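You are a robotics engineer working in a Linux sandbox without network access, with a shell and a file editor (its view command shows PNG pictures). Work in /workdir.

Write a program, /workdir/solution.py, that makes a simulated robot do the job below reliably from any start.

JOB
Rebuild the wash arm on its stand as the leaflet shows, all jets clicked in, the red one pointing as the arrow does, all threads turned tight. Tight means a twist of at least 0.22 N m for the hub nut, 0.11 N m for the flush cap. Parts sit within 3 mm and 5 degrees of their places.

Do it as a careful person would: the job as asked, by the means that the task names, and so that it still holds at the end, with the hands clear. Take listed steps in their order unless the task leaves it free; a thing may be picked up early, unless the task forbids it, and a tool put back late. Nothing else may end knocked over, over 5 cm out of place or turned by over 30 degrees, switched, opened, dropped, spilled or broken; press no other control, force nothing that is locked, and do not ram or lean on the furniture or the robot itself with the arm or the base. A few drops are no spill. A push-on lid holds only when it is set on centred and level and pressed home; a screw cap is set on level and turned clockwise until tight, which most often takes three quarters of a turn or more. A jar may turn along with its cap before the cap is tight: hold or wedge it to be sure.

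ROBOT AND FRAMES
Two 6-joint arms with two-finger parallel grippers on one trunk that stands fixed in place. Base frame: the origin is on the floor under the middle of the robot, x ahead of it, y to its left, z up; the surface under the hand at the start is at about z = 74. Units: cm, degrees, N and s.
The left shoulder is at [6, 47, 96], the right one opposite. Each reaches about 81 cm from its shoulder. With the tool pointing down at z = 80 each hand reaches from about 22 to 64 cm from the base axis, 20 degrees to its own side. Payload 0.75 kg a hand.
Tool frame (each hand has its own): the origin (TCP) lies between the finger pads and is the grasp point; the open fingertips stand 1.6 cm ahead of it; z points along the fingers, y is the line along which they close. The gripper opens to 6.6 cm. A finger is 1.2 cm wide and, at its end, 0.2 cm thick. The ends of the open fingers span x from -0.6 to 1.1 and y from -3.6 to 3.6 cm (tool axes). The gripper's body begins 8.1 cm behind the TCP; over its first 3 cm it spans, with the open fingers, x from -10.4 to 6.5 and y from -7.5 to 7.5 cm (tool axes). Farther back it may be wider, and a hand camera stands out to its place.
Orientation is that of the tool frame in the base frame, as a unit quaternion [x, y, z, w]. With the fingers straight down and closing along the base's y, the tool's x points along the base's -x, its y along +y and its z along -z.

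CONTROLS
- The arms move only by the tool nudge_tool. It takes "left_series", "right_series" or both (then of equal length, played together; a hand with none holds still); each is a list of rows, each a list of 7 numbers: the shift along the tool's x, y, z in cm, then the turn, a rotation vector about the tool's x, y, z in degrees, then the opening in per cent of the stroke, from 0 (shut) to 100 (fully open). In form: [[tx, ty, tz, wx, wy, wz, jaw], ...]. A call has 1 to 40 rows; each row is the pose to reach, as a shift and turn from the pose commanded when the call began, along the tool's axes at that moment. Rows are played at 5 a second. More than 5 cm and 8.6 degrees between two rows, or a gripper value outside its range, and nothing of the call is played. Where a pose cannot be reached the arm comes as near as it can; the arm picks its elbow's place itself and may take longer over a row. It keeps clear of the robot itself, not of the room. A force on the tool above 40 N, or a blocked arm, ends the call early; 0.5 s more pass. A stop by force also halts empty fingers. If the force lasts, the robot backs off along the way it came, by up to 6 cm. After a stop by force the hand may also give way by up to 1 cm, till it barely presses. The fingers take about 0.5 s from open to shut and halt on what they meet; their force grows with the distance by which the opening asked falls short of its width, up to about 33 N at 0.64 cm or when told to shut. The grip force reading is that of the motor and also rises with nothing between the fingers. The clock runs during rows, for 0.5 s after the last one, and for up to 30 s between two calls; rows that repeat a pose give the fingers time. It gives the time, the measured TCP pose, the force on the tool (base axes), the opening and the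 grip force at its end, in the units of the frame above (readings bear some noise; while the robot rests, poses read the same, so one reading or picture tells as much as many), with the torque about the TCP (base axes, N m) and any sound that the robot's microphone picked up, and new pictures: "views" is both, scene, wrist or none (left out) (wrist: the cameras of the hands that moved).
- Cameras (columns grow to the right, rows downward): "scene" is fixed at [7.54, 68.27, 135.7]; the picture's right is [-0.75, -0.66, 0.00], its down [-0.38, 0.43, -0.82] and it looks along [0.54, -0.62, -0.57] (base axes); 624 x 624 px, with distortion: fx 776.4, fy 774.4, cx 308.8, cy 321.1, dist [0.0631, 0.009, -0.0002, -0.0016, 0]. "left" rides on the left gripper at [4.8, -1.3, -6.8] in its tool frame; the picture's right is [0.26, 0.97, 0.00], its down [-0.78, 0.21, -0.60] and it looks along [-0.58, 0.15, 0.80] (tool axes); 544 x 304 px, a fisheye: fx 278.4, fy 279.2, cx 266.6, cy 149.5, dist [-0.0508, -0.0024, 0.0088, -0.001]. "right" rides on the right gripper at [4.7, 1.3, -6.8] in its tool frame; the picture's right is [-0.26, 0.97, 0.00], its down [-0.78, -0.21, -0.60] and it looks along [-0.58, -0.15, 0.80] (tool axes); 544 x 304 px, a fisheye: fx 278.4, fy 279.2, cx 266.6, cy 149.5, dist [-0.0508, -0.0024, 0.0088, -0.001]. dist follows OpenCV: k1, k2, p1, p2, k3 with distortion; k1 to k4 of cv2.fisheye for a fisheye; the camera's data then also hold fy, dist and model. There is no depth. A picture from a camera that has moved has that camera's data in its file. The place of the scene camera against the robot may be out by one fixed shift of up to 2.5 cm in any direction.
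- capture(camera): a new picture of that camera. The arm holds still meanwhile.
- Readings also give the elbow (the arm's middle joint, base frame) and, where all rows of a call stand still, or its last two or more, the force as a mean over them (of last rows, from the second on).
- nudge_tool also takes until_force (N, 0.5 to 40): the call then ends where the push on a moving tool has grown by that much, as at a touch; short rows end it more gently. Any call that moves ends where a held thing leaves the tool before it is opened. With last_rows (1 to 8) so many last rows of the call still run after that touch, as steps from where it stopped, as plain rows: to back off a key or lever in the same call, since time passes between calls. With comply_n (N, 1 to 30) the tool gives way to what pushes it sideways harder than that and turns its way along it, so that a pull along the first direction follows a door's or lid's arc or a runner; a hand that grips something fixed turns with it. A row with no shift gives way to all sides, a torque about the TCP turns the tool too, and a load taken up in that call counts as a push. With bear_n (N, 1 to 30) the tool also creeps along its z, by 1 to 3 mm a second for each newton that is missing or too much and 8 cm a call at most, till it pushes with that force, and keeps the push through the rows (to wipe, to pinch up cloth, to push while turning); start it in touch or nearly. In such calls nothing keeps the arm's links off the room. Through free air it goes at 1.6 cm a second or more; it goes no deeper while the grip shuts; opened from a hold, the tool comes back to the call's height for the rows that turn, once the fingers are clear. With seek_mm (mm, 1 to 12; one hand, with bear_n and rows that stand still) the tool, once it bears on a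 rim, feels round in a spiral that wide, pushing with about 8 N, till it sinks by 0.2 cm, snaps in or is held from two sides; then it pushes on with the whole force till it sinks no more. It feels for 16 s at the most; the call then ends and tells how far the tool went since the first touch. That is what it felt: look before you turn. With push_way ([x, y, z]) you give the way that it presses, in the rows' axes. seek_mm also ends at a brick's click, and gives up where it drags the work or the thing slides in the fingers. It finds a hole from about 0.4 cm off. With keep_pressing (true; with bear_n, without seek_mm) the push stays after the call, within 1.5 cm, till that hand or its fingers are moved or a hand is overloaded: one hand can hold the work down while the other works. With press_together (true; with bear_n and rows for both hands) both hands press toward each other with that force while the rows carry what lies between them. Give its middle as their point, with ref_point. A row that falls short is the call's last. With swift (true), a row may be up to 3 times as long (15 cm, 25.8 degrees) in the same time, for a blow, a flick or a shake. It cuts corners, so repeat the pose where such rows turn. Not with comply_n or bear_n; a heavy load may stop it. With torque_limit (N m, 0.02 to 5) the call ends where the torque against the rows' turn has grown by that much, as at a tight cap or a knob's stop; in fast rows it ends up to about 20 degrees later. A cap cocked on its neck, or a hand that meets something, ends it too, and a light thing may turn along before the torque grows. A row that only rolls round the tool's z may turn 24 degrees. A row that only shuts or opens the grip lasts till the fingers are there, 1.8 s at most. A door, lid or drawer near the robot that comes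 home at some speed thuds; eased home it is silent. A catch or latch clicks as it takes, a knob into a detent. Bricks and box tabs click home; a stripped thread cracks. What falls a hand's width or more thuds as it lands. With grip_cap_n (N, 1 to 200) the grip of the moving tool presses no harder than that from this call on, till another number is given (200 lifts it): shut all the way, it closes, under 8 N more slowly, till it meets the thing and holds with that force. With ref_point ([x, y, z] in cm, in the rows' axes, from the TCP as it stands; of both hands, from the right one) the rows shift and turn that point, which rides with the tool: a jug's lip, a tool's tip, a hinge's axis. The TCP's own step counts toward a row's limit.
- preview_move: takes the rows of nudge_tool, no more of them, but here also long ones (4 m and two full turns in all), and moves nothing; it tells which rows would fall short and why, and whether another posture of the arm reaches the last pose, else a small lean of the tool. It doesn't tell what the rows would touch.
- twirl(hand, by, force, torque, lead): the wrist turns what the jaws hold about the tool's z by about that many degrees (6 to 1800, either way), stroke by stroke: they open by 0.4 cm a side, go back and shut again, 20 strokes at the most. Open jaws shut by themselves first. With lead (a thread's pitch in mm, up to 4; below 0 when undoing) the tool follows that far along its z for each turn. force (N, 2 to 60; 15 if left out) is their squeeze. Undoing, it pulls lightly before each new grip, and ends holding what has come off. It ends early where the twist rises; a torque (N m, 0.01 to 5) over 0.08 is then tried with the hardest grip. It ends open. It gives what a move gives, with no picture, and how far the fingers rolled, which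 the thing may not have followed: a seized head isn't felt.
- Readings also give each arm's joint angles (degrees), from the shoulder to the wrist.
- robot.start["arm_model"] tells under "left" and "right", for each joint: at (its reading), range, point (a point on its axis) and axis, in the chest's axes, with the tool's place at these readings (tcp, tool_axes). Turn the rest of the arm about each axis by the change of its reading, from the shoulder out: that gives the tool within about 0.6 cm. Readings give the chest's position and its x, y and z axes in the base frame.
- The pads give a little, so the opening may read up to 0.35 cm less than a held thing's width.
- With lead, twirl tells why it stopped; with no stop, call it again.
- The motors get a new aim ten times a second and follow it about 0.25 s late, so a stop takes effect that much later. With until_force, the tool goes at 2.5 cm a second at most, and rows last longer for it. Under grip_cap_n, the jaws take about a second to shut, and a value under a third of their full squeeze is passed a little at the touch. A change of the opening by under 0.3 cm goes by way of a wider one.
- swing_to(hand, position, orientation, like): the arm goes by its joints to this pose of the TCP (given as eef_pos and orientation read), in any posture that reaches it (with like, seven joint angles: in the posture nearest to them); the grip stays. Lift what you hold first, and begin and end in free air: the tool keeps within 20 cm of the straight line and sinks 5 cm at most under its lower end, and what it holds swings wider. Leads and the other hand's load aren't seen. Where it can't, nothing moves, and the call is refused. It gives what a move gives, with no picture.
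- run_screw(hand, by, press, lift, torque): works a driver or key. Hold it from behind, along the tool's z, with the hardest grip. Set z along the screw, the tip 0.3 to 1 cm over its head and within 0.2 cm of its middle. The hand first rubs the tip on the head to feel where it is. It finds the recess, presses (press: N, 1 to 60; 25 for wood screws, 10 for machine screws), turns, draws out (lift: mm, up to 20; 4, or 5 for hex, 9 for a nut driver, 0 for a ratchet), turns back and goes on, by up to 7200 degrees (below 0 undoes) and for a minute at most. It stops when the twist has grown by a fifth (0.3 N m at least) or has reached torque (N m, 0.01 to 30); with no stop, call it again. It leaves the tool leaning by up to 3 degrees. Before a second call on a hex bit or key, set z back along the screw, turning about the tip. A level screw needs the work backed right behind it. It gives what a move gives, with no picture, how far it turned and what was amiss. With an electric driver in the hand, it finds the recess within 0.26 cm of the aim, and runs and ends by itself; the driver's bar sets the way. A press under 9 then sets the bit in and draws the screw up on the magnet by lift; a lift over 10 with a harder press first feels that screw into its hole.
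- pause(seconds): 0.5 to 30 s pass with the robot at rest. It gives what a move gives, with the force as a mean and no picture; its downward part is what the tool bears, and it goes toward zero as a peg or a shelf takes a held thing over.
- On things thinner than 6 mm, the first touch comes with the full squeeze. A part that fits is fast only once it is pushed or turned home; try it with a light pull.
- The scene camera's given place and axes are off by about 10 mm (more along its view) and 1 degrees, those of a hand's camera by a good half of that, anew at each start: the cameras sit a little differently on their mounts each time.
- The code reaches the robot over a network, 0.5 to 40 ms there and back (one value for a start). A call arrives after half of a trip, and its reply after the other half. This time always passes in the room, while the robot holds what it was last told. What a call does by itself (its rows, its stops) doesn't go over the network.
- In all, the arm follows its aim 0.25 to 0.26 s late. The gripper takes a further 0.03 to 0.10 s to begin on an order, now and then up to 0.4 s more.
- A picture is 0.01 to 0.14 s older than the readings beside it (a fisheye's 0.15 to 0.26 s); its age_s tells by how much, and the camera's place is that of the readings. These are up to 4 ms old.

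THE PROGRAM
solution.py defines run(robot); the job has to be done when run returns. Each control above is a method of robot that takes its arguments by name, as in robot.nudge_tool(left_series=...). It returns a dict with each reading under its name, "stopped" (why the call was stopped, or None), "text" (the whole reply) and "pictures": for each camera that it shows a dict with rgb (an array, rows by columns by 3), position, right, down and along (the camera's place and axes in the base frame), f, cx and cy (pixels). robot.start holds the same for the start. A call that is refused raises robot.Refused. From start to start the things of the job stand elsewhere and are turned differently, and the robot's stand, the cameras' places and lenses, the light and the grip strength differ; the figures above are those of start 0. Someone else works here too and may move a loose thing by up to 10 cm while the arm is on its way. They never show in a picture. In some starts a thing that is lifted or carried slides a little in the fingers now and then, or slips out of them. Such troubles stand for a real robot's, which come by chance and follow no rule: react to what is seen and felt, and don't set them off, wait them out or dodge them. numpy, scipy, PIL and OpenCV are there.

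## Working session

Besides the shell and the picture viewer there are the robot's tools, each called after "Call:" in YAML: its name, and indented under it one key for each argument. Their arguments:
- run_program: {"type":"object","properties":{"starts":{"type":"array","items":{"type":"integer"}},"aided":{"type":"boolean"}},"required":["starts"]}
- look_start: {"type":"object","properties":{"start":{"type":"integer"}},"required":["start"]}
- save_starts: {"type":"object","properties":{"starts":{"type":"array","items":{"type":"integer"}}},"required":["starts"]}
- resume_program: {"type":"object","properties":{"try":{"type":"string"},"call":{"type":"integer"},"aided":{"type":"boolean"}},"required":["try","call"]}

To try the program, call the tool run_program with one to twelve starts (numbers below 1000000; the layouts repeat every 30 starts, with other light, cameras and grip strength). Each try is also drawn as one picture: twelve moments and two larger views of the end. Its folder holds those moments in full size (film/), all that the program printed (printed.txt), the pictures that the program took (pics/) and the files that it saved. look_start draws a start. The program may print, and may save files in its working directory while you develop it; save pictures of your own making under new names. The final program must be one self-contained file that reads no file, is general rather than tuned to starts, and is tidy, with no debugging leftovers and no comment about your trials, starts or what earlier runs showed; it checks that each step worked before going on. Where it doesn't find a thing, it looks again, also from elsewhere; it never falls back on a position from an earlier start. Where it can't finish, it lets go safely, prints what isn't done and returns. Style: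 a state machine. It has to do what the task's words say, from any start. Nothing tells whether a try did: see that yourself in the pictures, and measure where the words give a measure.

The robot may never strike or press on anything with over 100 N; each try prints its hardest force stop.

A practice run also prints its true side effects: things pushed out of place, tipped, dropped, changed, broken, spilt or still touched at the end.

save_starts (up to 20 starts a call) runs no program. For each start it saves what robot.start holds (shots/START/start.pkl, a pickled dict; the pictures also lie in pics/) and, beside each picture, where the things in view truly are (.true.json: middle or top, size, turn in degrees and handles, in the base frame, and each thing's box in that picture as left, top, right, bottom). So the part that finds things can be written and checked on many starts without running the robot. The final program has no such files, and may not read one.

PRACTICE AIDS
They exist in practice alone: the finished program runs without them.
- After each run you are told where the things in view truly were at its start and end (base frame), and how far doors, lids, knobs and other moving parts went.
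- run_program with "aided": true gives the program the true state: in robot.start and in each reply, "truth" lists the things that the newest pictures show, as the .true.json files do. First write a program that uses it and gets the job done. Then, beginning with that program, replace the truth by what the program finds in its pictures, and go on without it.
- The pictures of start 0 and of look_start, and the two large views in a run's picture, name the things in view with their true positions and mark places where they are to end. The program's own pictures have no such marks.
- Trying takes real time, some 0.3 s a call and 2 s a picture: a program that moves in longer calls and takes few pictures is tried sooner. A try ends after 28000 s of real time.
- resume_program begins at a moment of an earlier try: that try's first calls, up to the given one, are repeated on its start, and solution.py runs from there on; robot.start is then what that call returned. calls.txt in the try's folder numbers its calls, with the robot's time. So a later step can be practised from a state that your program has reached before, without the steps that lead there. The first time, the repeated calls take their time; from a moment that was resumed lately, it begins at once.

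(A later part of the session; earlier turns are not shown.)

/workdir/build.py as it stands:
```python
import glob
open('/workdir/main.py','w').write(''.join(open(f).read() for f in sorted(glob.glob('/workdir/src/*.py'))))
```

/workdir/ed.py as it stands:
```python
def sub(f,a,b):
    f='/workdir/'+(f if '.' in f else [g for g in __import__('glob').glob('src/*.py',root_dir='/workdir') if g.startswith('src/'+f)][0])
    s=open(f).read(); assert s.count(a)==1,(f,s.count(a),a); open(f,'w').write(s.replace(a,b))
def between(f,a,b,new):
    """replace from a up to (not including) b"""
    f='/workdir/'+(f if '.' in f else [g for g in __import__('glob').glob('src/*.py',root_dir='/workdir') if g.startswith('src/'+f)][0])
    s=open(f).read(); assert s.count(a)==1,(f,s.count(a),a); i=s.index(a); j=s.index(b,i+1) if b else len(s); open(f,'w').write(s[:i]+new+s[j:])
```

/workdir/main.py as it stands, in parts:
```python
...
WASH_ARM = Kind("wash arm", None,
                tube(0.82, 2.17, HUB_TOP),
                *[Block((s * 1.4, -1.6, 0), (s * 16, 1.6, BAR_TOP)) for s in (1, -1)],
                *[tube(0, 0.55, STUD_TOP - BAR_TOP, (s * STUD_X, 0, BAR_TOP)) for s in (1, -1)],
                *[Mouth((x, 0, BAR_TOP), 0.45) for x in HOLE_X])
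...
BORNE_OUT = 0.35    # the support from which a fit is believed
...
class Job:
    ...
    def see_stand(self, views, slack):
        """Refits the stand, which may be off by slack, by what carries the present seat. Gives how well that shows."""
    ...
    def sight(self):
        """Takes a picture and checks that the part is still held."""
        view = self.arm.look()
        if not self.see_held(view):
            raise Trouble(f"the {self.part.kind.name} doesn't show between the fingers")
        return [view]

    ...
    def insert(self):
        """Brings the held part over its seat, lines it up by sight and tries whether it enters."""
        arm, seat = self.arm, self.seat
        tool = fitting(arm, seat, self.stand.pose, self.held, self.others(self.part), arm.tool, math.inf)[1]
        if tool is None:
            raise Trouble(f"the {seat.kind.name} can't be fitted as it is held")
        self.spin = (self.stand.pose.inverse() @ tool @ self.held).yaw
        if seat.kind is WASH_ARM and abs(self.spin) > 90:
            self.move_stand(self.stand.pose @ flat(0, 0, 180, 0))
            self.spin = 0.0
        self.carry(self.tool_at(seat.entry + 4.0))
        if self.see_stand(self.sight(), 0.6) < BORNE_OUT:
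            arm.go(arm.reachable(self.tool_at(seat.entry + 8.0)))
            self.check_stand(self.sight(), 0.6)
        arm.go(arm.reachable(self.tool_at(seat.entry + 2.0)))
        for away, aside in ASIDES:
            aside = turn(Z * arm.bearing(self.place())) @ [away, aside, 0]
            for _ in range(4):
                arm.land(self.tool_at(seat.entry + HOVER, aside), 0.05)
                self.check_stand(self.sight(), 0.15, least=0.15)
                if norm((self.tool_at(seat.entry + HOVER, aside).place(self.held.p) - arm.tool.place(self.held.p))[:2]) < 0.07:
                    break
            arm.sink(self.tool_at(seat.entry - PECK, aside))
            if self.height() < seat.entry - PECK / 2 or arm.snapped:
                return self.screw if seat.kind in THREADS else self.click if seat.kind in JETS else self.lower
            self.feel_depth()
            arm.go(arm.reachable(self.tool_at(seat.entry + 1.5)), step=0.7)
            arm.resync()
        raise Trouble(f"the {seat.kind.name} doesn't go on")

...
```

```bash
cd /workdir; python3 - <<'E'
from ed import *
sub('h','''        if self.see_stand(self.sight(), 0.6) < BORNE_OUT:''','''        if self.see_stand(self.sight(), 0.2 if seat.kind is WASH_ARM else 0.6) < BORNE_OUT:''')
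sub('h','0.15, least=0.15)','0.15, least=0.2)')
E
python3 build.py; python3 -c "import main"; cat solution.py; cat src/g_plan.py
```

```text
import sys; sys.path.insert(0,'/workdir')
from devjob import run


# ---------------------------------------------------------------- planning

# A part's place in the stand's frame: the height of its underside there, and where it first meets its guide.
Seat = namedtuple("Seat", "kind carrier x height entry")
DECK, SPINDLE_TIP = 6.05, 9.35
SEATS = [Seat(BUSH, STAND, 0, 3.36, SPINDLE_TIP),
         Seat(WASH_ARM, STAND, 0, 4.18, SPINDLE_TIP),
         Seat(WASHER, STAND, 0, 7.05, SPINDLE_TIP),
         Seat(NUT, STAND, 0, 7.85, SPINDLE_TIP),
         *[Seat(CAP, WASH_ARM, x, DECK, 7.65) for x in (-STUD_X, STUD_X)],
         *[Seat(JET, WASH_ARM, x, 5.3, DECK) for x in HOLE_X[:-1]],
         Seat(DRIVE_JET, WASH_ARM, HOLE_X[-1], 5.3, DECK)]

# How a thing is gripped: heights on its axis, best first; how far the fingertips pass that point; its radius
# there; how far the hand may lean from its axis while fitting it; and the tilt from which it rights itself.
Grip = namedtuple("Grip", "heights beyond radius lean rights")
GRIPS = {JET: Grip((1.45, 1.25, 1.7), 0.3, 0.77, 15, 0), DRIVE_JET: Grip((1.45, 1.2, 1.7, 0.9), 0.3, 0.77, 15, 0),
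         CAP: Grip((1.1, 1.5), 0.5, 1.31, 0, 22), NUT: Grip((1.0, 1.4), 0.5, 1.62, 0, 30),
         WASHER: Grip((0.4, 0.5, 0.6), 0.2, 1.52, 20, 30), BUSH: Grip((1.8, 2.2), 0.5, 0.78, 5, 35),
         WASH_ARM: Grip((1.6, 2.2, 2.65), 0.6, 2.17, 35, 0), STAND: Grip((2.3, 2.6), 0.6, 1.96, 0, 0)}
LEANS = np.r_[0:41:5, 42.5, 45:81:5, 90, 105, 120, 130, 135, 137.5]
JETS = {JET: 2.85, DRIVE_JET: 2.42}     # the height of each one's crown
UPRIGHT_REACH, ROLL_RANGE, LEAST_GAP = 57.5, 150.0, 0.15
RISKY = 1000.0                  # the cost of a pose that is never planned, but may serve for a part already held
LEAFLET, WALL = 66.0, -58.0     # the hand is best kept short of this x and of this y

# A thread's pitch, and the twist to which it is tightened: the job's figure, plus friction and a margin.
Thread = namedtuple("Thread", "pitch twist")
THREADS = {NUT: Thread(0.15, 0.42), CAP: Thread(0.15, 0.28)}

# The gripper's body and the camera's housing, as boxes in the tool's frame.
HAND_BOXES = np.array([[(-10.4, -7.5, -20.0), (6.5, 7.5, -8.1)], [(2.5, -3.8, -9.0), (6.4, 3.8, -5.5)],
                       [(2.5, -3.8, -9.0), (7.8, 3.8, -7.2)]])
HAND_CORNERS = np.array([(box[i, 0], box[j, 1], box[k, 2]) for box in HAND_BOXES for i, j, k in np.ndindex(2, 2, 2)])

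# lean is the angle between the fingers and the thing's axis; held is the thing's pose in the tool's frame.
Grasp = namedtuple("Grasp", "arm tool held opening lean cost")


def lean_of(tool):
    return angle_between(tool.R[:, 2], -Z)


def over_counter(tool, opening):
    """How far the hand stays over the counter; the fingertips may all but touch it."""
    tips = np.vstack([finger_corners(opening, sign, FINGER[:, 0]).reshape(-1, 3) for sign in (1, -1)])
    return min(tool.place(tips)[:, 2].min() - TABLE + 0.33, tool.place(HAND_CORNERS)[:, 2].min() - TABLE - 0.3)


def clearance(tool, narrow, wide, points):
    """How far the hand stays from the points and the counter while its jaws are between two openings."""
    gap = over_counter(tool, wide)
    points = tool.local(points[abs(points[:, :2] - tool.p[:2]).max(1) < 20])
    if len(points):
        x, y, behind = points[:, 0], abs(points[:, 1]), FINGERTIP - points[:, 2]
        x0, x1, y0, y1 = (np.interp(behind, FINGER[:, 0], FINGER[:, k]) for k in range(1, 5))
        fingers = np.max([x0 - x, x - x1, narrow / 2 + y0 - y, y - wide / 2 - y1, -behind], 0)
        body = min(np.maximum(low - points, points - high).max(1).min() for low, high in HAND_BOXES)
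        gap = min(gap, (fingers - 0.04 * np.maximum(behind, 0)).min(), body - 0.4)
    return gap


def clearance_from_above(tool, narrow, wide, points):
    gap = clearance(tool, narrow, wide, points)
    if gap < LEAST_GAP:
        return gap
    return min(gap, *[clearance(tool + way_out(tool) * rise, narrow, wide, points) for rise in (1, 2.5, 5)])


def strain(arm, tool, rise):
    """What speaks against working at this pose and up to rise above it; infinite where the arm can't."""
    leeway = min(arm.leeway(tool), arm.leeway(tool + Z * rise) + 1.5)
    corners, palm = tool.place(HAND_CORNERS), tool.place([-2, 0, -8])
    from_trunk = min(corners[:, 0].min() - 10, tool.place(-HAND * Z)[0] - 17,
                     math.hypot(max(0.0, palm[0] - 9), max(0.0, palm[2] - 81)) - 15.5)
    if leeway < 1.5 or from_trunk < 0:
        return math.inf if leeway < -1 or from_trunk < -0.5 else RISKY - 50 * (min(leeway - 1.5, 0) + min(from_trunk, 0))
    stretch = norm(tool.place(-HAND * Z) + Z * rise - shoulder(arm.side))
    toward_leaflet = (corners[:, 0] - LEAFLET - 0.5 * (corners[:, 2] - TABLE)).max()
    return (0.7 * max(0.0, 10 - leeway) + 6 * max(0.0, 4 - leeway) + 2 * max(0.0, 4 - from_trunk)
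            + 10 * max(0.0, 2 - from_trunk) + 8 * max(0.0, stretch - 58.8)
            + 3 * max(0.0, toward_leaflet) + 4 * max(0.0, WALL - corners[:, 1].min()))


def overload(arm, tool):
    """By how many N m the wash arm at this pose is more than the shoulder lifts with ease."""
    return max(0.0, weight_torques(arm.side, backward(arm.side, tool))[0] + 0.03 * arm.distance(tool.p) - 10.9)


def crowding(gap):
    if gap < LEAST_GAP:
        return math.inf if gap < -0.2 else RISKY + 300 * (LEAST_GAP - gap)
    return 25 * max(0.0, 0.4 - gap) + 2 * max(0.0, 1.5 - gap)


def cloud_of(things):
    return np.vstack([thing.cloud for thing in things] + [np.zeros((0, 3))])


def grasps(arm, thing, others, leans, spins=range(0, 360, 10)):
    """The ways in which an arm can grip a thing with the given leans, best first."""
    grip, ideas = GRIPS[thing.kind], []
    for lean in leans:
        for spin in spins:
            R = thing.pose.R @ turn(Z * spin) @ turn(Y * lean) @ DOWN
            if -R[2, 2] > 0.6 and abs(R[2, 1]) < 0.55:
                for rank, height in enumerate(grip.heights):
                    tool = Pose(thing.pose.place(Z * height) - R @ [PAD_MIDDLE, 0, FINGERTIP - grip.beyond], R)
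                    cost = 0.25 * lean_of(tool) + 25 * abs(R[2, 1]) + 4 * rank + strain(arm, tool, 3.5)
                    if cost >= RISKY:
                        break
                    ideas.append((cost + (12 * overload(arm, tool) if thing.kind is WASH_ARM else 0), tool, lean, height))
    points, ready = cloud_of(others if ideas else []), []
    beyond = np.hypot(*thing.kind.cloud[:, :2].T) - grip.radius
    own = thing.cloud[(beyond > 0.15) | (beyond < -1.3)]
    for cost, tool, lean, height in sorted(ideas, key=lambda idea: idea[0]):
        while ready and ready[0].cost <= cost:
            yield ready.pop(0)
        for play in (0.85, 0.45):
            opening = 2 * (grip.radius + play)
            extra = crowding(clearance_from_above(tool, 2 * grip.radius, opening + 0.2, np.r_[points, own]))
            if extra < RISKY:
                grasp = Grasp(arm, tool, tool.inverse() @ thing.pose, opening, lean, cost + extra + 10 * (0.85 - play))
                ready = sorted(ready + [grasp], key=lambda g: g.cost)
                break
    yield from ready


def set_down(arm, kind, held, poses, others, rise, extra=lambda tool: 0.0, most=RISKY):
    """The best tool pose that puts a held thing at one of these poses, with its cost.

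    A rising hand strays toward the shoulder or away from it, so no finger should be on that side of a jet.
    """
    tools = [pose @ held.inverse() for pose in poses]
    stray = turn(Z * arm.bearing(poses[0].p))[:, 0] * (kind in JETS)
    ideas = sorted([(strain(arm, tool, rise) + extra(tool) + 3 * (tool.R[:, 1] @ stray) ** 2, k)
                    for k, tool in enumerate(tools)])
    best, points, width = (most, None), cloud_of(others), 2 * GRIPS[kind].radius
    for cost, k in ideas:
        if cost >= best[0]:
            break
        short = np.clip(0.2 - over_counter(tools[k], width + 1.0), 0, 0.5)
        cost += 40 * short + crowding(clearance_from_above(tools[k] + Z * short, width, width + 1.0, points))
        best = min(best, (cost, tools[k]), key=lambda option: option[0])
    return best


def seat_poses(seat, stand):
    """The poses that the leaflet allows a part on its seat."""
    spins = {DRIVE_JET: [0], WASH_ARM: [0, 180]}.get(seat.kind, range(0, 360, 10))
    return [stand @ flat(seat.x, 0, spin, seat.height) for spin in spins]


def swept(arm, start, goal):
    """Tool poses on the shortest turn between two poses; None where the arm can't follow them."""
    rotation = turn_of(goal.R @ start.R.T)
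    steps = 1 + int(max(norm(rotation) / 20, norm(goal.p - start.p) / 8))
    path = [arm.reachable(Pose(start.p + (goal.p - start.p) * t, turn(rotation * t) @ start.R))
            for t in np.arange(steps + 1) / steps]
    jumps = np.diff([backward(arm.side, tool) for tool in path], axis=0)
    return path if min(map(arm.leeway, path)) > 0 and abs(jumps).max() < 70 else None


def fitting(arm, seat, stand, held, others, start, most=RISKY):
    """The best tool pose in which a held part sits on its seat, with its cost."""
    rise = seat.entry - seat.height + 3.5

    def extra(tool):
        if seat.kind is WASH_ARM:
            return math.inf if swept(arm, start + Z * 10, tool + Z * 10) is None else 25 * overload(arm, tool)
        roll = backward(arm.side, tool)[5]
        return 0.1 * abs(roll + ROLL_RANGE) if seat.kind in THREADS else 0.02 * abs(roll - backward(arm.side, start)[5])
    return set_down(arm, seat.kind, held, seat_poses(seat, stand), others, rise, extra, most)


def plan_fit(arms, thing, seat, stand, others):
    """A grasp that takes a part straight to its seat, or None."""
    most, best = GRIPS[thing.kind].lean, (RISKY, None)
    place = stand.place([seat.x, 0, 0])
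    for arm in arms:
        for size in LEANS[LEANS <= most]:
            if arm.distance(place) < 60 + 20 * math.sin(math.radians(size)) and size < best[0]:
                for grasp in itertools.islice(grasps(arm, thing, others, {size, -size}), 24):
                    if size + grasp.cost >= best[0]:
                        break
                    cost = size + grasp.cost + fitting(arm, seat, stand, grasp.held, others, grasp.tool)[0]
                    best = min(best, (cost, grasp), key=lambda option: option[0])
    return best[1]


def plan_press(arms, point, others):
    """An arm and its tool's axes for pressing on a point with the shut fingertips."""
    best, points = (math.inf, arms[0], DOWN), cloud_of(others)
    for arm, lean, yaw in itertools.product(arms, range(-10, 31, 5), range(-90, 91, 30)):
        R = turn(Z * arm.bearing(point)) @ turn(-Y * lean) @ turn(Z * yaw) @ DOWN
        tool = Pose(point - R @ [PAD_MIDDLE, 0, FINGERTIP], R)
        cost = abs(lean) + abs(yaw) / 30 + strain(arm, tool, 4)
        if cost < best[0]:
            best = min(best, (cost + crowding(clearance_from_above(tool, 0, 0, points)), arm, R), key=lambda option: option[0])
    return best[1:]


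def free_spots(arms, taken_points, near, farther=0.0):
    """Bare places on the counter that one of these arms reaches upright, best first."""
    grid = np.stack(np.meshgrid(np.arange(28, 60, 1.5), np.arange(-46.5, 52, 1.5)), -1).reshape(-1, 2)
    gap = cKDTree(taken_points[:, :2]).query(grid)[0]
    reach = np.min([np.linalg.norm(grid - shoulder(arm.side)[:2], axis=1) for arm in arms], 0)
    cost = -np.minimum(gap, 7) + 0.3 * np.maximum(reach - 50, 0) + 0.06 * np.linalg.norm(grid - near[:2], axis=1)
    spots = []
    for k in np.argsort(cost):
        if gap[k] > 3.5 and 32 < reach[k] < UPRIGHT_REACH + farther and all(norm(grid[k] - spot) > 4 for spot in spots):
            spots.append(grid[k])
    return spots


def on_counter(kind, R):
    """The pose of a part with these axes that touches the counter under its middle, at the origin."""
    return Pose(-(R @ kind.middle) * [1, 1, 0] - Z * (kind.cloud @ R[2]).min(), R)


def beds(arms, kind, spots, others):
    """Spots with headings at which a part that lies on its side can be gripped so as to stand it up, best first."""
    lying, headings, found = on_counter(kind, turn(Y * 90) @ turn(Z * 20)), range(0, 360, 12), []
    for spot in spots:
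        costs = np.full((2, len(headings)), math.inf)
        for (way, (lean, spin)), (k, yaw), arm in itertools.product(enumerate(((-50, -20), (42.5, 160))),
                                                                    enumerate(headings), arms):
            if arm.distance(np.r_[spot, 0]) < 70:
                for grasp in itertools.islice(grasps(arm, Thing(kind, flat(*spot, yaw) @ lying), others, [lean], [spin]), 1):
                    costs[way, k] = min(costs[way, k], grasp.cost)
        costs = np.minimum(costs, 80)
        costs = (2 * costs + np.roll(costs, 1, 1) + np.roll(costs, -1, 1)).min(0) / 4
        found += [(costs[k], (*spot, headings[k])) for k in np.argsort(costs)[:3] if costs[k] < 60]
    return [bed for _, bed in sorted(found)]


def resting(kind, held, spot):
    """The poses in which a held part can be left at a spot: upright, or on its side if the spot has a heading."""
    if len(spot) == 2:
        pointing = held.R[2]
        lean = angle_between(pointing, -Z)
        R = turn(turn_of(swing(pointing, -Z)) * np.clip(lean - 35, 0, GRIPS[kind].rights) / max(lean, 1.0))
        return [flat(*spot, yaw) @ on_counter(kind, R) for yaw in range(0, 360, 20)]
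    across = np.cross(held.R[:, 2], Y)
    R = swing(held.R.T @ (across * -np.sign(across[2] + 1e-9) / norm(across)), Z)
    return [flat(*spot[:2], spot[2] - heading(R[:, 2])) @ on_counter(kind, R)]


def stowing(arm, kind, held, spots, others):
    """The best pose in which to leave a held part at one of the spots, with its cost."""
    best, rank = (RISKY, None), 0.0
    for spot in spots:
        poses = resting(kind, held, spot)
        lean = lean_of(poses[0] @ held.inverse())
        if lean > 55 or rank > min(8, best[0] - 0.3 * lean):
            break
        if arm.distance(poses[0].p) < 59.5 + 20 * math.sin(math.radians(lean)):
            cost, tool = set_down(arm, kind, held, poses, others, 3.5)
            if cost + rank + 0.3 * lean < best[0]:
                best = cost + rank + 0.3 * lean, tool @ held
            rank += 1.0 if len(spot) == 2 else 0.25
    return best


def plan_rest(arms, thing, spots, others):
    """A grasp by which a part can be left at one of the spots, or None."""
    best, upright = (RISKY, None), all(len(spot) == 2 for spot in spots)
    sizes = LEANS[LEANS <= 50 + GRIPS[thing.kind].rights] if upright else LEANS[LEANS >= 40]
    for arm, size, sign in itertools.product(arms, sizes, (1, -1)):
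        for grasp in itertools.islice(grasps(arm, thing, others, [sign * size]), 2 if size or sign > 0 else 0):
            if grasp.cost < best[0]:
                cost = grasp.cost + stowing(arm, thing.kind, grasp.held, spots, others)[0]
                best = min(best, (cost, grasp), key=lambda option: option[0])
    return best[1]


def viewpoint(arm, point, azimuth, distance, points):
    """A tool pose from which the camera looks at a point from about that side, or None."""
    ray = -camera_mount(arm.side).p
    ideas = []
    for aside, pitch, farther in itertools.product((0, -20, 20, -40, 40), (0, -12, 12, 25), (0, 4, 8)):
        R = downward(azimuth + aside, pitch)
        tool = Pose(point - R @ ray * ((distance + farther) / norm(ray) - 1), R)
        ideas.append((abs(aside) / 4 + abs(pitch) / 3 + farther + strain(arm, tool, 0), tool))
    return next((tool for cost, tool in sorted(ideas, key=lambda idea: idea[0])
                 if cost < RISKY and clearance_from_above(tool, 0, STROKE, points) > 2), None)


def footprint(pose, length, width):
    """Points that cover a rectangle on the counter."""
    x, y = np.meshgrid(*[np.linspace(-half, half, 2 + int(half)) for half in (length, width)])
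    return pose.place(np.c_[x.ravel(), y.ravel(), 0 * x.ravel()])


def plan_drag(arms, stand, seats, things):
    """The shift of the stand that brings the seats within reach, and the ground that it needs for that."""
    shifts = np.array(list(itertools.product(range(-32, 9), range(-20, 21), [0])), float)
    cost = 0.4 * np.linalg.norm(shifts, axis=1)
    for seat in seats:
        places = stand.pose.place([seat.x, 0, 0]) + shifts
        beyond = [np.linalg.norm((places - shoulder(arm.side))[:, :2], axis=1) - UPRIGHT_REACH for arm in arms]
        parts = [thing.middle for thing in things if thing.kind is seat.kind]
        own = beyond[np.argmin([sum(map(arm.distance, parts)) for arm in arms])]
        nearest, give = np.min(beyond, 0), min(6.5, 18 * math.sin(math.radians(GRIPS[seat.kind].lean)))
        cost += 4 * np.maximum(27.5 - places[:, 0], 0)
        by_other = np.where(nearest > give / 2, 500 if seat is seats[0] else 100, 500 if seat.kind is WASH_ARM else 8)
        cost += np.where(own < give, 0.7 * np.maximum(own + 1.5, 0), by_other + np.maximum(nearest + 1.5, 0))
    plate, bar = footprint(stand.pose, 11, 4.5), footprint(stand.pose, 16, 1.6)
    cost += 1000 * (plate[:, 0].min() + shifts[:, 0] < COUNTER[0, 0])
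    fixed = cKDTree(np.r_[cloud_of([thing for thing in things if thing.kind not in PARTS])[:, :2], [(0, 0)]])
    least_gap = min(1.5, fixed.query(plate[:, :2])[0].min() - 0.2)
    best = (math.inf, None, None)
    for k in np.argsort(cost):
        if cost[k] >= best[0]:
            break
        total, ground = cost[k], bar + shifts[k]
        if shifts[k].any():
            path = np.vstack([plate + shifts[k] * t for t in np.linspace(0, 1, 2 + int(norm(shifts[k]) / 1.5))])
            gap = fixed.query(path[:, :2], distance_upper_bound=3)[0].min()
            total, ground = total + 3 + (2000 if gap < least_gap else 3 * max(0.0, 2.5 - gap)), np.r_[ground, path]
        best = min(best, (total + 8 * len(in_the_way(things, ground)), shifts[k], ground), key=lambda option: option[0])
    return best[1:]


def plan_haul(arms, stand, grip_on, shift, others):
    """A grasp by which the stand can be drawn along the shift, or as much of it as can be; or None."""
    points = cloud_of([thing for thing in others if abs(stand.pose.local(thing.middle)[1]) > 2])
    for share in (1.0, 0.7, 0.4):
        best = (RISKY, None)
        for arm, size in itertools.product(arms, LEANS[LEANS <= 45]):
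            for grasp in itertools.islice(grasps(arm, grip_on, others, {size, -size}), 6):
                if grasp.cost < best[0]:
                    path = [grasp.tool + shift * t for t in np.linspace(0, share, 6)[1:]]
                    cost = grasp.cost + max(strain(arm, tool, 3.5) + crowding(clearance(tool, 0, STROKE, points) - 0.5)
                                            for tool in path)
                    best = min(best, (cost, grasp), key=lambda option: option[0])
        if best[1]:
            return best[1], shift * share
    return None, shift


def in_the_way(things, ground):
    return [thing for thing in things
            if thing.kind in PARTS and np.hypot(*(ground - thing.middle)[:, :2].T).min() < 2.0 + thing.kind.radius]
```

Call:
run_program:
  starts: [167,168,169,170,171,172,173,174,175,176,177,179]

```text
start 167: the program ran to its end; ended at 1634 s after 919 calls; force stops 0; side effects: none; picture: runs/036_start167/film.png
truly, at the start (base frame, cm): service stand middle [49.1, -3.7, 78.7], turned -80.0 degrees; bearing bush middle [62.1, -9.3, 75.5], turned -164.0 degrees; wash arm middle [43.8, 13.8, 76.8], turned 2.0 degrees; thrust washer middle [44.0, 24.4, 75.2], turned -161.0 degrees; hub nut middle [68.3, 19.8, 75.8], turned -114.0 degrees; flush cap middle [36.8, -23.2, 75.1], turned 135.0 degrees; flush cap middle [64.9, -18.8, 75.1], turned 11.0 degrees; spray jet middle [58.7, -18.6, 75.4], turned 57.0 degrees; spray jet middle [44.6, -46.9, 76.4], turned -35.0 degrees; spray jet middle [60.5, -30.1, 75.4], turned -16.0 degrees; spray jet middle [42.1, -31.2, 74.9], turned -161.0 degrees; spray jet middle [65.5, -40.4, 75.4], turned -27.0 degrees; drive jet middle [60.5, -36.5, 76.2], turned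 -42.0 degrees; jet board middle [51.7, -41.6, 74.9], turned -90.0 degrees; wash arm leaflet middle [81.4, -19.0, 87.3], turned -87.0 degrees
truly, at the end (base frame, cm): service stand middle [30.6, -3.3, 78.7], turned -83.0 degrees; wash arm middle [30.6, -3.2, 80.0], turned 96.0 degrees; thrust washer middle [30.6, -3.3, 81.5], turned 160.0 degrees; hub nut middle [30.6, -3.3, 82.9], turned 173.0 degrees; flush cap middle [32.2, -17.4, 81.3], turned -172.0 degrees; flush cap middle [29.0, 11.0, 81.3], turned 30.0 degrees; spray jet middle [31.1, -7.7, 80.7], turned 89.0 degrees; spray jet middle [31.8, -13.6, 80.7], turned 16.0 degrees; spray jet middle [31.4, -10.6, 80.7], turned -9.0 degrees; spray jet middle [29.7, 4.3, 80.7], turned 37.0 degrees; spray jet middle [30.1, 1.3, 80.7], turned 32.0 degrees; drive jet middle [29.8, 7.3, 80.6], turned 97.0 degrees; jet board middle [51.7, -41.5, 74.9], turned -91.0 degrees; folded teal t-shirt middle [47.4, 77.6, 76.9], turned -89.0 degrees; folded teal t-shirt middle [49.1, 78.1, 74.9], turned -91.0 degrees

start 168: the program ran to its end; ended at 1043 s after 595 calls; force stops 0; side effects: none; picture: runs/036_start168/film.png
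truly, at the start (base frame, cm): service stand middle [43.8, -4.2, 78.7], turned -179.0 degrees; bearing bush middle [40.4, 5.7, 75.5], turned 129.0 degrees; wash arm middle [41.1, 18.0, 75.7], turned -20.0 degrees; thrust washer middle [66.4, 28.5, 75.2], turned 158.0 degrees; hub nut middle [57.3, 36.2, 75.8], turned -10.0 degrees; flush cap middle [57.8, -10.9, 75.1], turned 97.0 degrees; flush cap middle [40.2, -26.3, 75.5], turned 30.0 degrees; spray jet middle [44.2, -13.3, 75.4], turned 128.0 degrees; spray jet middle [47.2, -17.5, 75.4], turned -4.0 degrees; spray jet middle [63.0, -30.5, 75.4], turned -49.0 degrees; spray jet middle [54.2, -31.3, 76.2], turned -19.0 degrees; spray jet middle [49.7, -42.8, 75.4], turned -105.0 degrees; drive jet middle [36.0, -39.1, 75.4], turned -107.0 degrees; jet board middle [52.0, -31.0, 74.9], turned -90.0 degrees; arm board middle [55.5, 30.3, 74.7], turned -93.0 degrees; wash arm leaflet middle [76.8, -12.0, 87.3], turned -94.0 degrees
truly, at the end (base frame, cm): service stand middle [34.6, -9.3, 78.7], turned 179.0 degrees; bearing bush middle [34.7, -9.3, 78.9], turned 140.0 degrees; wash arm middle [34.7, -9.2, 80.0], turned 179.0 degrees; thrust washer middle [34.6, -9.3, 81.5], turned 62.0 degrees; hub nut middle [34.6, -9.3, 82.9], turned 78.0 degrees; flush cap middle [20.4, -9.0, 81.6], turned -50.0 degrees; flush cap middle [49.0, -9.4, 81.3], turned -163.0 degrees; spray jet middle [32.6, -20.9, 75.5], turned 25.0 degrees; spray jet middle [54.2, -31.3, 76.2], turned -19.0 degrees; spray jet middle [49.7, -42.8, 75.4], turned -105.0 degrees; drive jet middle [36.0, -39.1, 75.4], turned -107.0 degrees; arm board middle [55.5, 30.3, 74.7], turned -93.0 degrees; jet board middle [52.0, -31.0, 74.9], turned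 -90.0 degrees

start 169: the program ran to its end; ended at 1655 s after 972 calls; force stops 0; side effects: none; picture: runs/036_start169/film.png
truly, at the start (base frame, cm): service stand middle [58.7, -11.4, 78.7], turned -16.0 degrees; bearing bush middle [48.2, 9.2, 75.5], turned -134.0 degrees; wash arm middle [53.9, 22.8, 76.9], turned 153.0 degrees; thrust washer middle [47.1, 37.5, 74.4], turned -54.0 degrees; hub nut middle [76.1, 28.1, 75.8], turned -148.0 degrees; flush cap middle [68.5, -34.7, 75.6], turned 26.0 degrees; flush cap middle [33.2, -47.9, 75.1], turned -125.0 degrees; spray jet middle [50.0, -25.3, 75.4], turned -74.0 degrees; spray jet middle [56.1, -51.4, 75.5], turned -83.0 degrees; spray jet middle [62.5, -22.5, 75.4], turned -19.0 degrees; spray jet middle [40.8, -18.5, 75.4], turned -117.0 degrees; spray jet middle [57.9, -51.1, 74.8], turned -174.0 degrees; drive jet middle [61.5, -45.5, 75.4], turned 92.0 degrees; jet board middle [57.0, -36.0, 74.9], turned -90.0 degrees; arm board middle [62.2, 23.5, 74.7], turned -91.0 degrees
truly, at the end (base frame, cm): service stand middle [38.8, -8.2, 78.7], turned -23.0 degrees; bearing bush middle [38.8, -8.3, 78.9], turned -120.0 degrees; wash arm middle [38.8, -8.3, 80.0], turned 157.0 degrees; thrust washer middle [38.8, -8.2, 81.5], turned -84.0 degrees; hub nut middle [38.8, -8.2, 82.9], turned -85.0 degrees; flush cap middle [25.7, -2.6, 81.2], turned -140.0 degrees; flush cap middle [52.0, -13.9, 81.3], turned 88.0 degrees; spray jet middle [45.7, -11.2, 80.7], turned -98.0 degrees; spray jet middle [43.0, -10.0, 80.7], turned -64.0 degrees; spray jet middle [34.7, -6.5, 80.7], turned 5.0 degrees; spray jet middle [48.5, -12.4, 80.7], turned -93.0 degrees; spray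 jet middle [31.9, -5.3, 80.7], turned -160.0 degrees; drive jet middle [29.3, -3.7, 80.6], turned 157.0 degrees; jet board middle [57.0, -36.0, 74.9], turned -90.0 degrees

start 170: the program ran to its end; ended at 337 s after 180 calls; force stops 0; side effects: none; picture: runs/036_start170/film.png
truly, at the start (base frame, cm): service stand middle [40.1, 0.3, 78.7], turned 5.0 degrees; bearing bush middle [74.0, 35.6, 76.3], turned 178.0 degrees; wash arm middle [41.5, 38.6, 76.2], turned -126.0 degrees; thrust washer middle [57.7, 25.7, 75.2], turned -150.0 degrees; hub nut middle [74.6, 29.7, 75.8], turned 156.0 degrees; flush cap middle [31.2, -20.4, 75.1], turned -124.0 degrees; flush cap middle [37.0, -13.5, 75.1], turned -95.0 degrees; spray jet middle [65.0, -27.0, 75.4], turned 37.0 degrees; spray jet middle [47.6, -44.8, 75.4], turned 26.0 degrees; spray jet middle [53.5, -10.6, 75.4], turned -162.0 degrees; spray jet middle [61.3, -18.1, 75.4], turned 120.0 degrees; spray jet middle [64.7, -17.4, 75.4], turned -65.0 degrees; drive jet middle [50.9, -27.7, 76.2], turned -173.0 degrees; jet board middle [52.0, -31.0, 74.9], turned -90.0 degrees; arm board middle [59.3, 29.0, 74.7], turned -91.0 degrees
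truly, at the end (base frame, cm): service stand middle [36.3, 9.5, 78.7], turned 10.0 degrees; bearing bush middle [74.0, 35.6, 76.3], turned 178.0 degrees; wash arm middle [41.5, 38.6, 76.2], turned -126.0 degrees; thrust washer middle [57.7, 25.7, 75.2], turned -150.0 degrees; hub nut middle [74.6, 29.7, 75.8], turned 156.0 degrees; flush cap middle [31.2, -20.4, 75.1], turned -124.0 degrees; flush cap middle [37.0, -13.5, 75.1], turned -95.0 degrees; spray jet middle [65.0, -27.0, 75.4], turned 37.0 degrees; spray jet middle [47.6, -44.8, 75.4], turned 26.0 degrees; spray jet middle [53.5, -10.6, 75.4], turned -162.0 degrees; spray jet middle [61.3, -18.1, 75.4], turned 120.0 degrees; spray jet middle [64.7, -17.4, 75.4], turned -65.0 degrees; drive jet middle [50.9, -27.7, 76.2], turned -173.0 degrees; jet board middle [52.0, -31.0, 74.9], turned -90.0 degrees; arm board middle [59.3, 29.0, 74.7], turned -91.0 degrees

start 171: the program ran to its end; ended at 1397 s after 776 calls; force stops 0; side effects: none; picture: runs/036_start171/film.png
truly, at the start (base frame, cm): service stand middle [40.2, 0.7, 78.7], turned -40.0 degrees; bearing bush middle [50.3, 15.9, 75.5], turned -149.0 degrees; wash arm middle [47.6, 29.5, 76.5], turned 154.0 degrees; thrust washer middle [40.9, 15.1, 74.4], turned 148.0 degrees; hub nut middle [51.9, 44.6, 75.0], turned 103.0 degrees; flush cap middle [56.9, -24.0, 75.9], turned 83.0 degrees; flush cap middle [32.4, -41.9, 75.1], turned 20.0 degrees; spray jet middle [65.7, -22.7, 75.4], turned -102.0 degrees; spray jet middle [66.4, -27.8, 75.4], turned -145.0 degrees; spray jet middle [66.1, -33.6, 75.4], turned -178.0 degrees; spray jet middle [52.2, -44.3, 75.4], turned 176.0 degrees; spray jet middle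 [36.2, -26.6, 75.4], turned -162.0 degrees; drive jet middle [60.6, -34.1, 76.2], turned 79.0 degrees; jet board middle [52.0, -31.0, 74.9], turned -90.0 degrees; arm board middle [57.0, 29.0, 74.7], turned -90.0 degrees
truly, at the end (base frame, cm): service stand middle [32.2, -5.8, 78.7], turned -50.0 degrees; bearing bush middle [32.2, -5.9, 78.9], turned -179.0 degrees; wash arm middle [32.3, -5.9, 80.0], turned -50.0 degrees; thrust washer middle [32.2, -5.8, 81.5], turned 125.0 degrees; hub nut middle [32.2, -5.8, 82.9], turned -8.0 degrees; flush cap middle [23.1, 5.0, 81.3], turned 80.0 degrees; flush cap middle [41.4, -16.9, 81.3], turned -160.0 degrees; spray jet middle [37.1, -11.7, 80.7], turned -74.0 degrees; spray jet middle [35.2, -9.4, 80.7], turned -111.0 degrees; spray jet middle [29.4, -2.5, 80.7], turned 109.0 degrees; spray jet middle [27.4, -0.2, 80.7], turned -96.0 degrees; spray jet middle [25.5, 2.1, 80.7], turned -133.0 degrees; drive jet middle [38.7, -14.2, 80.6], turned -50.0 degrees; jet board middle [52.0, -31.0, 74.9], turned -90.0 degrees; arm board middle [57.0, 29.0, 74.7], turned -90.0 degrees

start 172: the program ran to its end; ended at 775 s after 449 calls; force stops 0; side effects: none; picture: runs/036_start172/film.png
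truly, at the start (base frame, cm): service stand middle [55.3, -9.1, 78.7], turned 43.0 degrees; bearing bush middle [67.0, 27.8, 76.3], turned -146.0 degrees; wash arm middle [64.7, 16.9, 77.1], turned -3.0 degrees; thrust washer middle [41.8, 28.6, 75.2], turned -32.0 degrees; hub nut middle [65.3, 33.6, 75.6], turned -71.0 degrees; flush cap middle [71.6, -38.3, 75.1], turned -122.0 degrees; flush cap middle [30.9, -24.1, 75.1], turned 43.0 degrees; spray jet middle [53.7, -43.8, 76.2], turned -55.0 degrees; spray jet middle [48.2, -46.2, 75.4], turned -60.0 degrees; spray jet middle [41.3, -23.6, 75.4], turned -65.0 degrees; spray jet middle [39.8, -27.6, 75.4], turned -120.0 degrees; spray jet middle [41.1, -18.6, 75.4], turned 70.0 degrees; drive jet middle [44.8, -21.4, 74.7], turned 46.0 degrees; jet board middle [52.0, -36.0, 74.9], turned -90.0 degrees; arm board middle [57.4, 23.6, 74.7], turned -88.0 degrees
truly, at the end (base frame, cm): service stand middle [37.6, 1.2, 78.7], turned 51.0 degrees; bearing bush middle [37.6, 1.1, 78.9], turned -153.0 degrees; wash arm middle [37.6, 1.1, 80.0], turned 51.0 degrees; thrust washer middle [37.6, 1.1, 81.5], turned -65.0 degrees; hub nut middle [43.9, 13.1, 75.5], turned 109.0 degrees; flush cap middle [71.6, -38.3, 75.1], turned -122.0 degrees; flush cap middle [30.9, -24.1, 75.1], turned 43.0 degrees; spray jet middle [53.7, -43.8, 76.2], turned -55.0 degrees; spray jet middle [48.2, -46.2, 75.4], turned -60.0 degrees; spray jet middle [41.3, -23.6, 75.4], turned -65.0 degrees; spray jet middle [39.8, -27.6, 75.4], turned -120.0 degrees; spray jet middle [41.1, -18.6, 75.4], turned 70.0 degrees; drive jet middle [44.8, -21.4, 74.7], turned 46.0 degrees; jet board middle [52.0, -36.0, 74.9], turned -90.0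 degrees; arm board middle [57.4, 23.6, 74.7], turned -88.0 degrees

start 173: the program ran to its end; ended at 2367 s after 1395 calls; force stops 0; side effects: none; picture: runs/036_start173/film.png
truly, at the start (base frame, cm): service stand middle [38.0, 0.4, 78.7], turned -172.0 degrees; bearing bush middle [43.4, 12.9, 75.5], turned -132.0 degrees; wash arm middle [64.5, 37.8, 76.5], turned -120.0 degrees; thrust washer middle [50.6, 28.6, 75.2], turned -137.0 degrees; hub nut middle [41.6, 35.2, 75.8], turned -164.0 degrees; flush cap middle [38.7, -44.1, 75.1], turned 1.0 degrees; flush cap middle [56.6, -14.0, 75.1], turned 106.0 degrees; spray jet middle [54.1, -46.1, 74.8], turned -135.0 degrees; spray jet middle [44.7, -18.2, 75.4], turned 163.0 degrees; spray jet middle [51.1, -45.3, 75.4], turned -140.0 degrees; spray jet middle [53.4, -18.7, 75.4], turned -9.0 degrees; spray jet middle [36.6, -13.5, 75.4], turned -54.0 degrees; drive jet middle [60.8, -34.8, 76.2], turned 24.0 degrees; jet board middle [52.0, -31.0, 74.9], turned -90.0 degrees; arm board middle [56.2, 29.3, 74.7], turned -90.0 degrees
truly, at the end (base frame, cm): service stand middle [37.2, 8.7, 78.7], turned -172.0 degrees; wash arm middle [37.3, 8.7, 80.0], turned 8.0 degrees; hub nut middle [37.2, 8.7, 82.9], turned -94.0 degrees; flush cap middle [51.5, 10.6, 81.3], turned -40.0 degrees; spray jet middle [44.7, 9.7, 80.7], turned 123.0 degrees; spray jet middle [29.8, 7.7, 80.7], turned -166.0 degrees; spray jet middle [41.7, 9.3, 80.7], turned -22.0 degrees; spray jet middle [32.8, 8.1, 80.7], turned 25.0 degrees; spray jet middle [26.9, 7.3, 80.7], turned -25.0 degrees; drive jet middle [47.7, 9.7, 80.6], turned 7.0 degrees; jet board middle [52.0, -31.0, 74.9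], turned -90.0 degrees; arm board middle [56.3, 29.3, 74.7], turned -90.0 degrees

start 174: the program ran to its end; ended at 1847 s after 1136 calls; force stops 0; side effects: none; picture: runs/036_start174/film.png
truly, at the start (base frame, cm): service stand middle [50.7, -2.4, 78.7], turned -164.0 degrees; bearing bush middle [39.8, 35.1, 76.0], turned -25.0 degrees; wash arm middle [53.8, 27.3, 77.0], turned -2.0 degrees; thrust washer middle [59.9, 44.3, 74.4], turned 15.0 degrees; hub nut middle [38.9, 14.5, 75.0], turned -165.0 degrees; flush cap middle [34.1, -19.3, 75.1], turned -31.0 degrees; flush cap middle [49.3, -44.2, 75.1], turned 12.0 degrees; spray jet middle [35.5, -34.0, 75.4], turned -76.0 degrees; spray jet middle [40.8, -15.7, 75.4], turned 7.0 degrees; spray jet middle [60.4, -40.8, 75.4], turned -106.0 degrees; spray jet middle [35.8, -30.5, 75.4], turned -61.0 degrees; spray jet middle [50.4, -39.6, 76.2], turned -99.0 degrees; drive jet middle [64.2, -39.5, 75.4], turned 92.0 degrees; jet board middle [52.0, -31.0, 74.9], turned -90.0 degrees; arm board middle [57.1, 28.4, 74.7], turned -92.0 degrees
truly, at the end (base frame, cm): service stand middle [37.2, 8.7, 78.7], turned -168.0 degrees; bearing bush middle [37.2, 8.7, 78.9], turned -44.0 degrees; wash arm middle [37.2, 8.7, 80.0], turned 12.0 degrees; thrust washer middle [37.2, 8.7, 81.5], turned -40.0 degrees; hub nut middle [37.2, 8.7, 82.9], turned 52.0 degrees; flush cap middle [23.2, 5.7, 81.3], turned -113.0 degrees; flush cap middle [51.2, 11.7, 81.3], turned -22.0 degrees; spray jet middle [32.8, 7.8, 80.7], turned 18.0 degrees; spray jet middle [27.0, 6.5, 80.7], turned 14.0 degrees; spray jet middle [44.6, 10.3, 80.7], turned -130.0 degrees; spray jet middle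 [29.9, 7.1, 80.7], turned -96.0 degrees; spray jet middle [41.6, 9.6, 80.7], turned -108.0 degrees; drive jet middle [47.6, 10.5, 80.6], turned 12.0 degrees; jet board middle [52.0, -31.0, 74.9], turned -90.0 degrees; arm board middle [57.1, 28.4, 74.7], turned -92.0 degrees

start 175: the program ran to its end; ended at 1532 s after 858 calls; force stops 0; side effects: none; picture: runs/036_start175/film.png
truly, at the start (base frame, cm): service stand middle [52.4, -6.0, 78.7], turned 99.0 degrees; bearing bush middle [37.5, 10.6, 75.5], turned -101.0 degrees; wash arm middle [58.8, 39.0, 76.5], turned -90.0 degrees; thrust washer middle [37.6, 43.6, 74.4], turned 97.0 degrees; hub nut middle [47.7, 31.2, 75.8], turned -4.0 degrees; flush cap middle [35.4, -27.3, 75.1], turned -26.0 degrees; flush cap middle [38.5, -44.4, 75.1], turned -70.0 degrees; spray jet middle [69.0, -36.7, 74.8], turned 88.0 degrees; spray jet middle [48.0, -27.6, 76.2], turned -84.0 degrees; spray jet middle [37.2, -20.2, 75.4], turned -76.0 degrees; spray jet middle [43.6, -43.4, 75.4], turned -81.0 degrees; spray jet middle [36.7, -9.3, 75.4], turned 83.0 degrees; drive jet middle [40.8, 3.2, 75.4], turned 176.0 degrees; jet board middle [52.0, -31.0, 74.9], turned -90.0 degrees; arm board middle [59.1, 29.2, 74.7], turned -90.0 degrees
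truly, at the end (base frame, cm): service stand middle [29.9, -3.8, 78.7], turned 94.0 degrees; wash arm middle [30.0, -3.9, 80.0], turned 94.0 degrees; thrust washer middle [29.9, -3.8, 81.5], turned 41.0 degrees; hub nut middle [29.9, -3.8, 82.9], turned 94.0 degrees; flush cap middle [31.0, -18.1, 81.3], turned 12.0 degrees; flush cap middle [28.9, 10.4, 81.3], turned -74.0 degrees; spray jet middle [29.4, 3.6, 80.7], turned 11.0 degrees; spray jet middle [30.3, -8.4, 80.7], turned -28.0 degrees; spray jet middle [30.7, -14.3, 80.7], turned -138.0 degrees; spray jet middle [30.5, -11.4, 80.7], turned -32.0 degrees; spray jet middle [29.6, 0.6, 80.7], turned -110.0 degrees; drive jet middle [29.6, 6.6, 80.6], turned 96.0 degrees; jet board middle [52.0, -31.0, 74.9], turned -90.0 degrees; arm board middle [59.1, 29.2, 74.7], turned -90.0 degrees

start 176: the program ran to its end; ended at 1359 s after 774 calls; force stops 0; side effects: none; picture: runs/036_start176/film.png
truly, at the start (base frame, cm): service stand middle [39.8, 2.8, 78.7], turned 149.0 degrees; bearing bush middle [46.6, 37.3, 76.3], turned -146.0 degrees; wash arm middle [62.7, 39.2, 76.5], turned -90.0 degrees; thrust washer middle [69.2, 34.5, 75.2], turned -67.0 degrees; hub nut middle [61.4, 17.6, 75.0], turned -1.0 degrees; flush cap middle [37.8, -33.8, 75.1], turned 141.0 degrees; flush cap middle [52.8, -41.9, 75.1], turned 94.0 degrees; spray jet middle [38.4, -25.9, 75.4], turned 104.0 degrees; spray jet middle [37.6, -40.5, 75.4], turned -141.0 degrees; spray jet middle [61.1, -13.6, 75.4], turned -46.0 degrees; spray jet middle [61.2, -43.9, 75.4], turned -73.0 degrees; spray jet middle [54.1, -32.4, 76.2], turned 128.0 degrees; drive jet middle [57.5, -44.3, 75.4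], turned 37.0 degrees; jet board middle [53.6, -28.1, 74.9], turned -100.0 degrees
truly, at the end (base frame, cm): service stand middle [33.6, -1.7, 78.7], turned 149.0 degrees; bearing bush middle [33.6, -1.7, 78.9], turned 177.0 degrees; wash arm middle [33.6, -1.7, 80.0], turned 149.0 degrees; thrust washer middle [33.6, -1.7, 81.5], turned 76.0 degrees; hub nut middle [33.6, -1.7, 82.9], turned 148.0 degrees; flush cap middle [21.4, 5.7, 81.2], turned 62.0 degrees; flush cap middle [45.8, -9.1, 81.3], turned 128.0 degrees; spray jet middle [42.6, -7.2, 80.7], turned 116.0 degrees; spray jet middle [40.0, -5.6, 80.7], turned -99.0 degrees; spray jet middle [29.8, 0.6, 80.7], turned -43.0 degrees; spray jet middle [27.2, 2.1, 80.7], turned -12.0 degrees; spray jet middle [37.5, -4.1, 80.7], turned 154.0 degrees; drive jet middle [24.9, 4.1, 80.6], turned 149.0 degrees; jet board middle [53.6, -28.1, 74.9], turned -100.0 degrees; arm board middle [58.7, 29.6, 74.7], turned -88.0 degrees

start 177: the program ran to its end; ended at 1498 s after 810 calls; force stops 1, the hardest at 40 N; side effects: none; picture: runs/036_start177/film.png
truly, at the start (base frame, cm): service stand middle [38.2, -4.9, 78.7], turned 175.0 degrees; bearing bush middle [58.5, 11.4, 75.5], turned 170.0 degrees; wash arm middle [56.7, 20.5, 77.1], turned 173.0 degrees; thrust washer middle [71.7, 33.2, 75.1], turned 20.0 degrees; hub nut middle [33.7, 14.7, 75.0], turned 174.0 degrees; flush cap middle [44.1, -17.5, 75.1], turned 38.0 degrees; flush cap middle [68.2, -51.5, 75.1], turned -113.0 degrees; spray jet middle [60.2, -1.4, 75.4], turned 62.0 degrees; spray jet middle [56.9, -44.5, 76.2], turned 89.0 degrees; spray jet middle [61.0, -22.6, 75.4], turned -83.0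 degrees; spray jet middle [57.8, -26.8, 76.2], turned 175.0 degrees; spray jet middle [48.9, -45.9, 75.4], turned 142.0 degrees; drive jet middle [54.7, -50.7, 75.4], turned -86.0 degrees; jet board middle [51.8, -36.0, 74.9], turned -87.0 degrees; arm board middle [57.0, 24.0, 74.7], turned -90.0 degrees
truly, at the end (base frame, cm): service stand middle [35.4, -9.1, 78.7], turned 170.0 degrees; bearing bush middle [35.4, -9.0, 78.9], turned -36.0 degrees; wash arm middle [35.4, -9.0, 80.0], turned 170.0 degrees; thrust washer middle [35.4, -9.0, 81.5], turned -169.0 degrees; hub nut middle [35.4, -9.1, 82.9], turned 111.0 degrees; flush cap middle [49.5, -11.4, 81.3], turned 155.0 degrees; flush cap middle [21.3, -6.6, 81.3], turned 56.0 degrees; spray jet middle [60.2, -1.4, 75.4], turned 62.0 degrees; spray jet middle [42.8, -10.3, 80.7], turned 106.0 degrees; spray jet middle [31.0, -8.3, 80.7], turned -56.0 degrees; spray jet middle [39.9, -9.8, 80.7], turned -166.0 degrees; spray jet middle [45.8, -10.8, 80.7], turned -177.0 degrees; drive jet middle [54.7, -50.7, 75.4], turned -86.0 degrees; jet board middle [51.8, -36.0, 74.9], turned -87.0 degrees; arm board middle [57.0, 24.0, 74.7], turned -90.0 degrees

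start 179: the program ran to its end; ended at 427 s after 219 calls; force stops 0; side effects: none; picture: runs/036_start179/film.png
truly, at the start (base frame, cm): service stand middle [53.2, -9.8, 78.7], turned -66.0 degrees; bearing bush middle [68.4, 8.0, 75.5], turned -175.0 degrees; wash arm middle [46.2, 16.9, 76.7], turned -2.0 degrees; thrust washer middle [46.6, 28.9, 75.2], turned -19.0 degrees; hub nut middle [54.8, 26.1, 75.8], turned -83.0 degrees; flush cap middle [68.9, -29.1, 75.1], turned 28.0 degrees; flush cap middle [53.0, -38.7, 75.9], turned -109.0 degrees; spray jet middle [41.9, -10.2, 75.4], turned 51.0 degrees; spray jet middle [49.2, -49.6, 75.4], turned 116.0 degrees; spray jet middle [59.3, -48.2, 75.4], turned -17.0 degrees; spray jet middle [69.2, -40.9, 75.4], turned 110.0 degrees; spray jet middle [43.8, -29.6, 75.4], turned -55.0 degrees; drive jet middle [40.7, -17.4, 75.4], turned -56.0 degrees; jet board middle [57.0, -36.0, 74.9], turned -90.0 degrees; arm board middle [62.6, 23.7, 74.7], turned -90.0 degrees
truly, at the end (base frame, cm): service stand middle [34.6, -1.4, 78.7], turned -72.0 degrees; bearing bush middle [68.4, 8.0, 75.5], turned -175.0 degrees; wash arm middle [46.2, 16.9, 76.7], turned -2.0 degrees; thrust washer middle [46.6, 28.9, 75.2], turned -19.0 degrees; hub nut middle [54.8, 26.1, 75.8], turned -83.0 degrees; flush cap middle [68.9, -29.1, 75.1], turned 28.0 degrees; flush cap middle [53.0, -38.7, 75.9], turned -109.0 degrees; spray jet middle [31.5, -19.7, 75.5], turned 32.0 degrees; spray jet middle [49.2, -49.6, 75.4], turned 116.0 degrees; spray jet middle [59.3, -48.2, 75.4], turned -17.0 degrees; spray jet middle [69.2, -40.9, 75.4], turned 110.0 degrees; spray jet middle [43.8, -29.6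, 75.4], turned -55.0 degrees; drive jet middle [40.9, 12.3, 75.4], turned 160.0 degrees; jet board middle [57.0, -36.0, 74.9], turned -90.0 degrees
```

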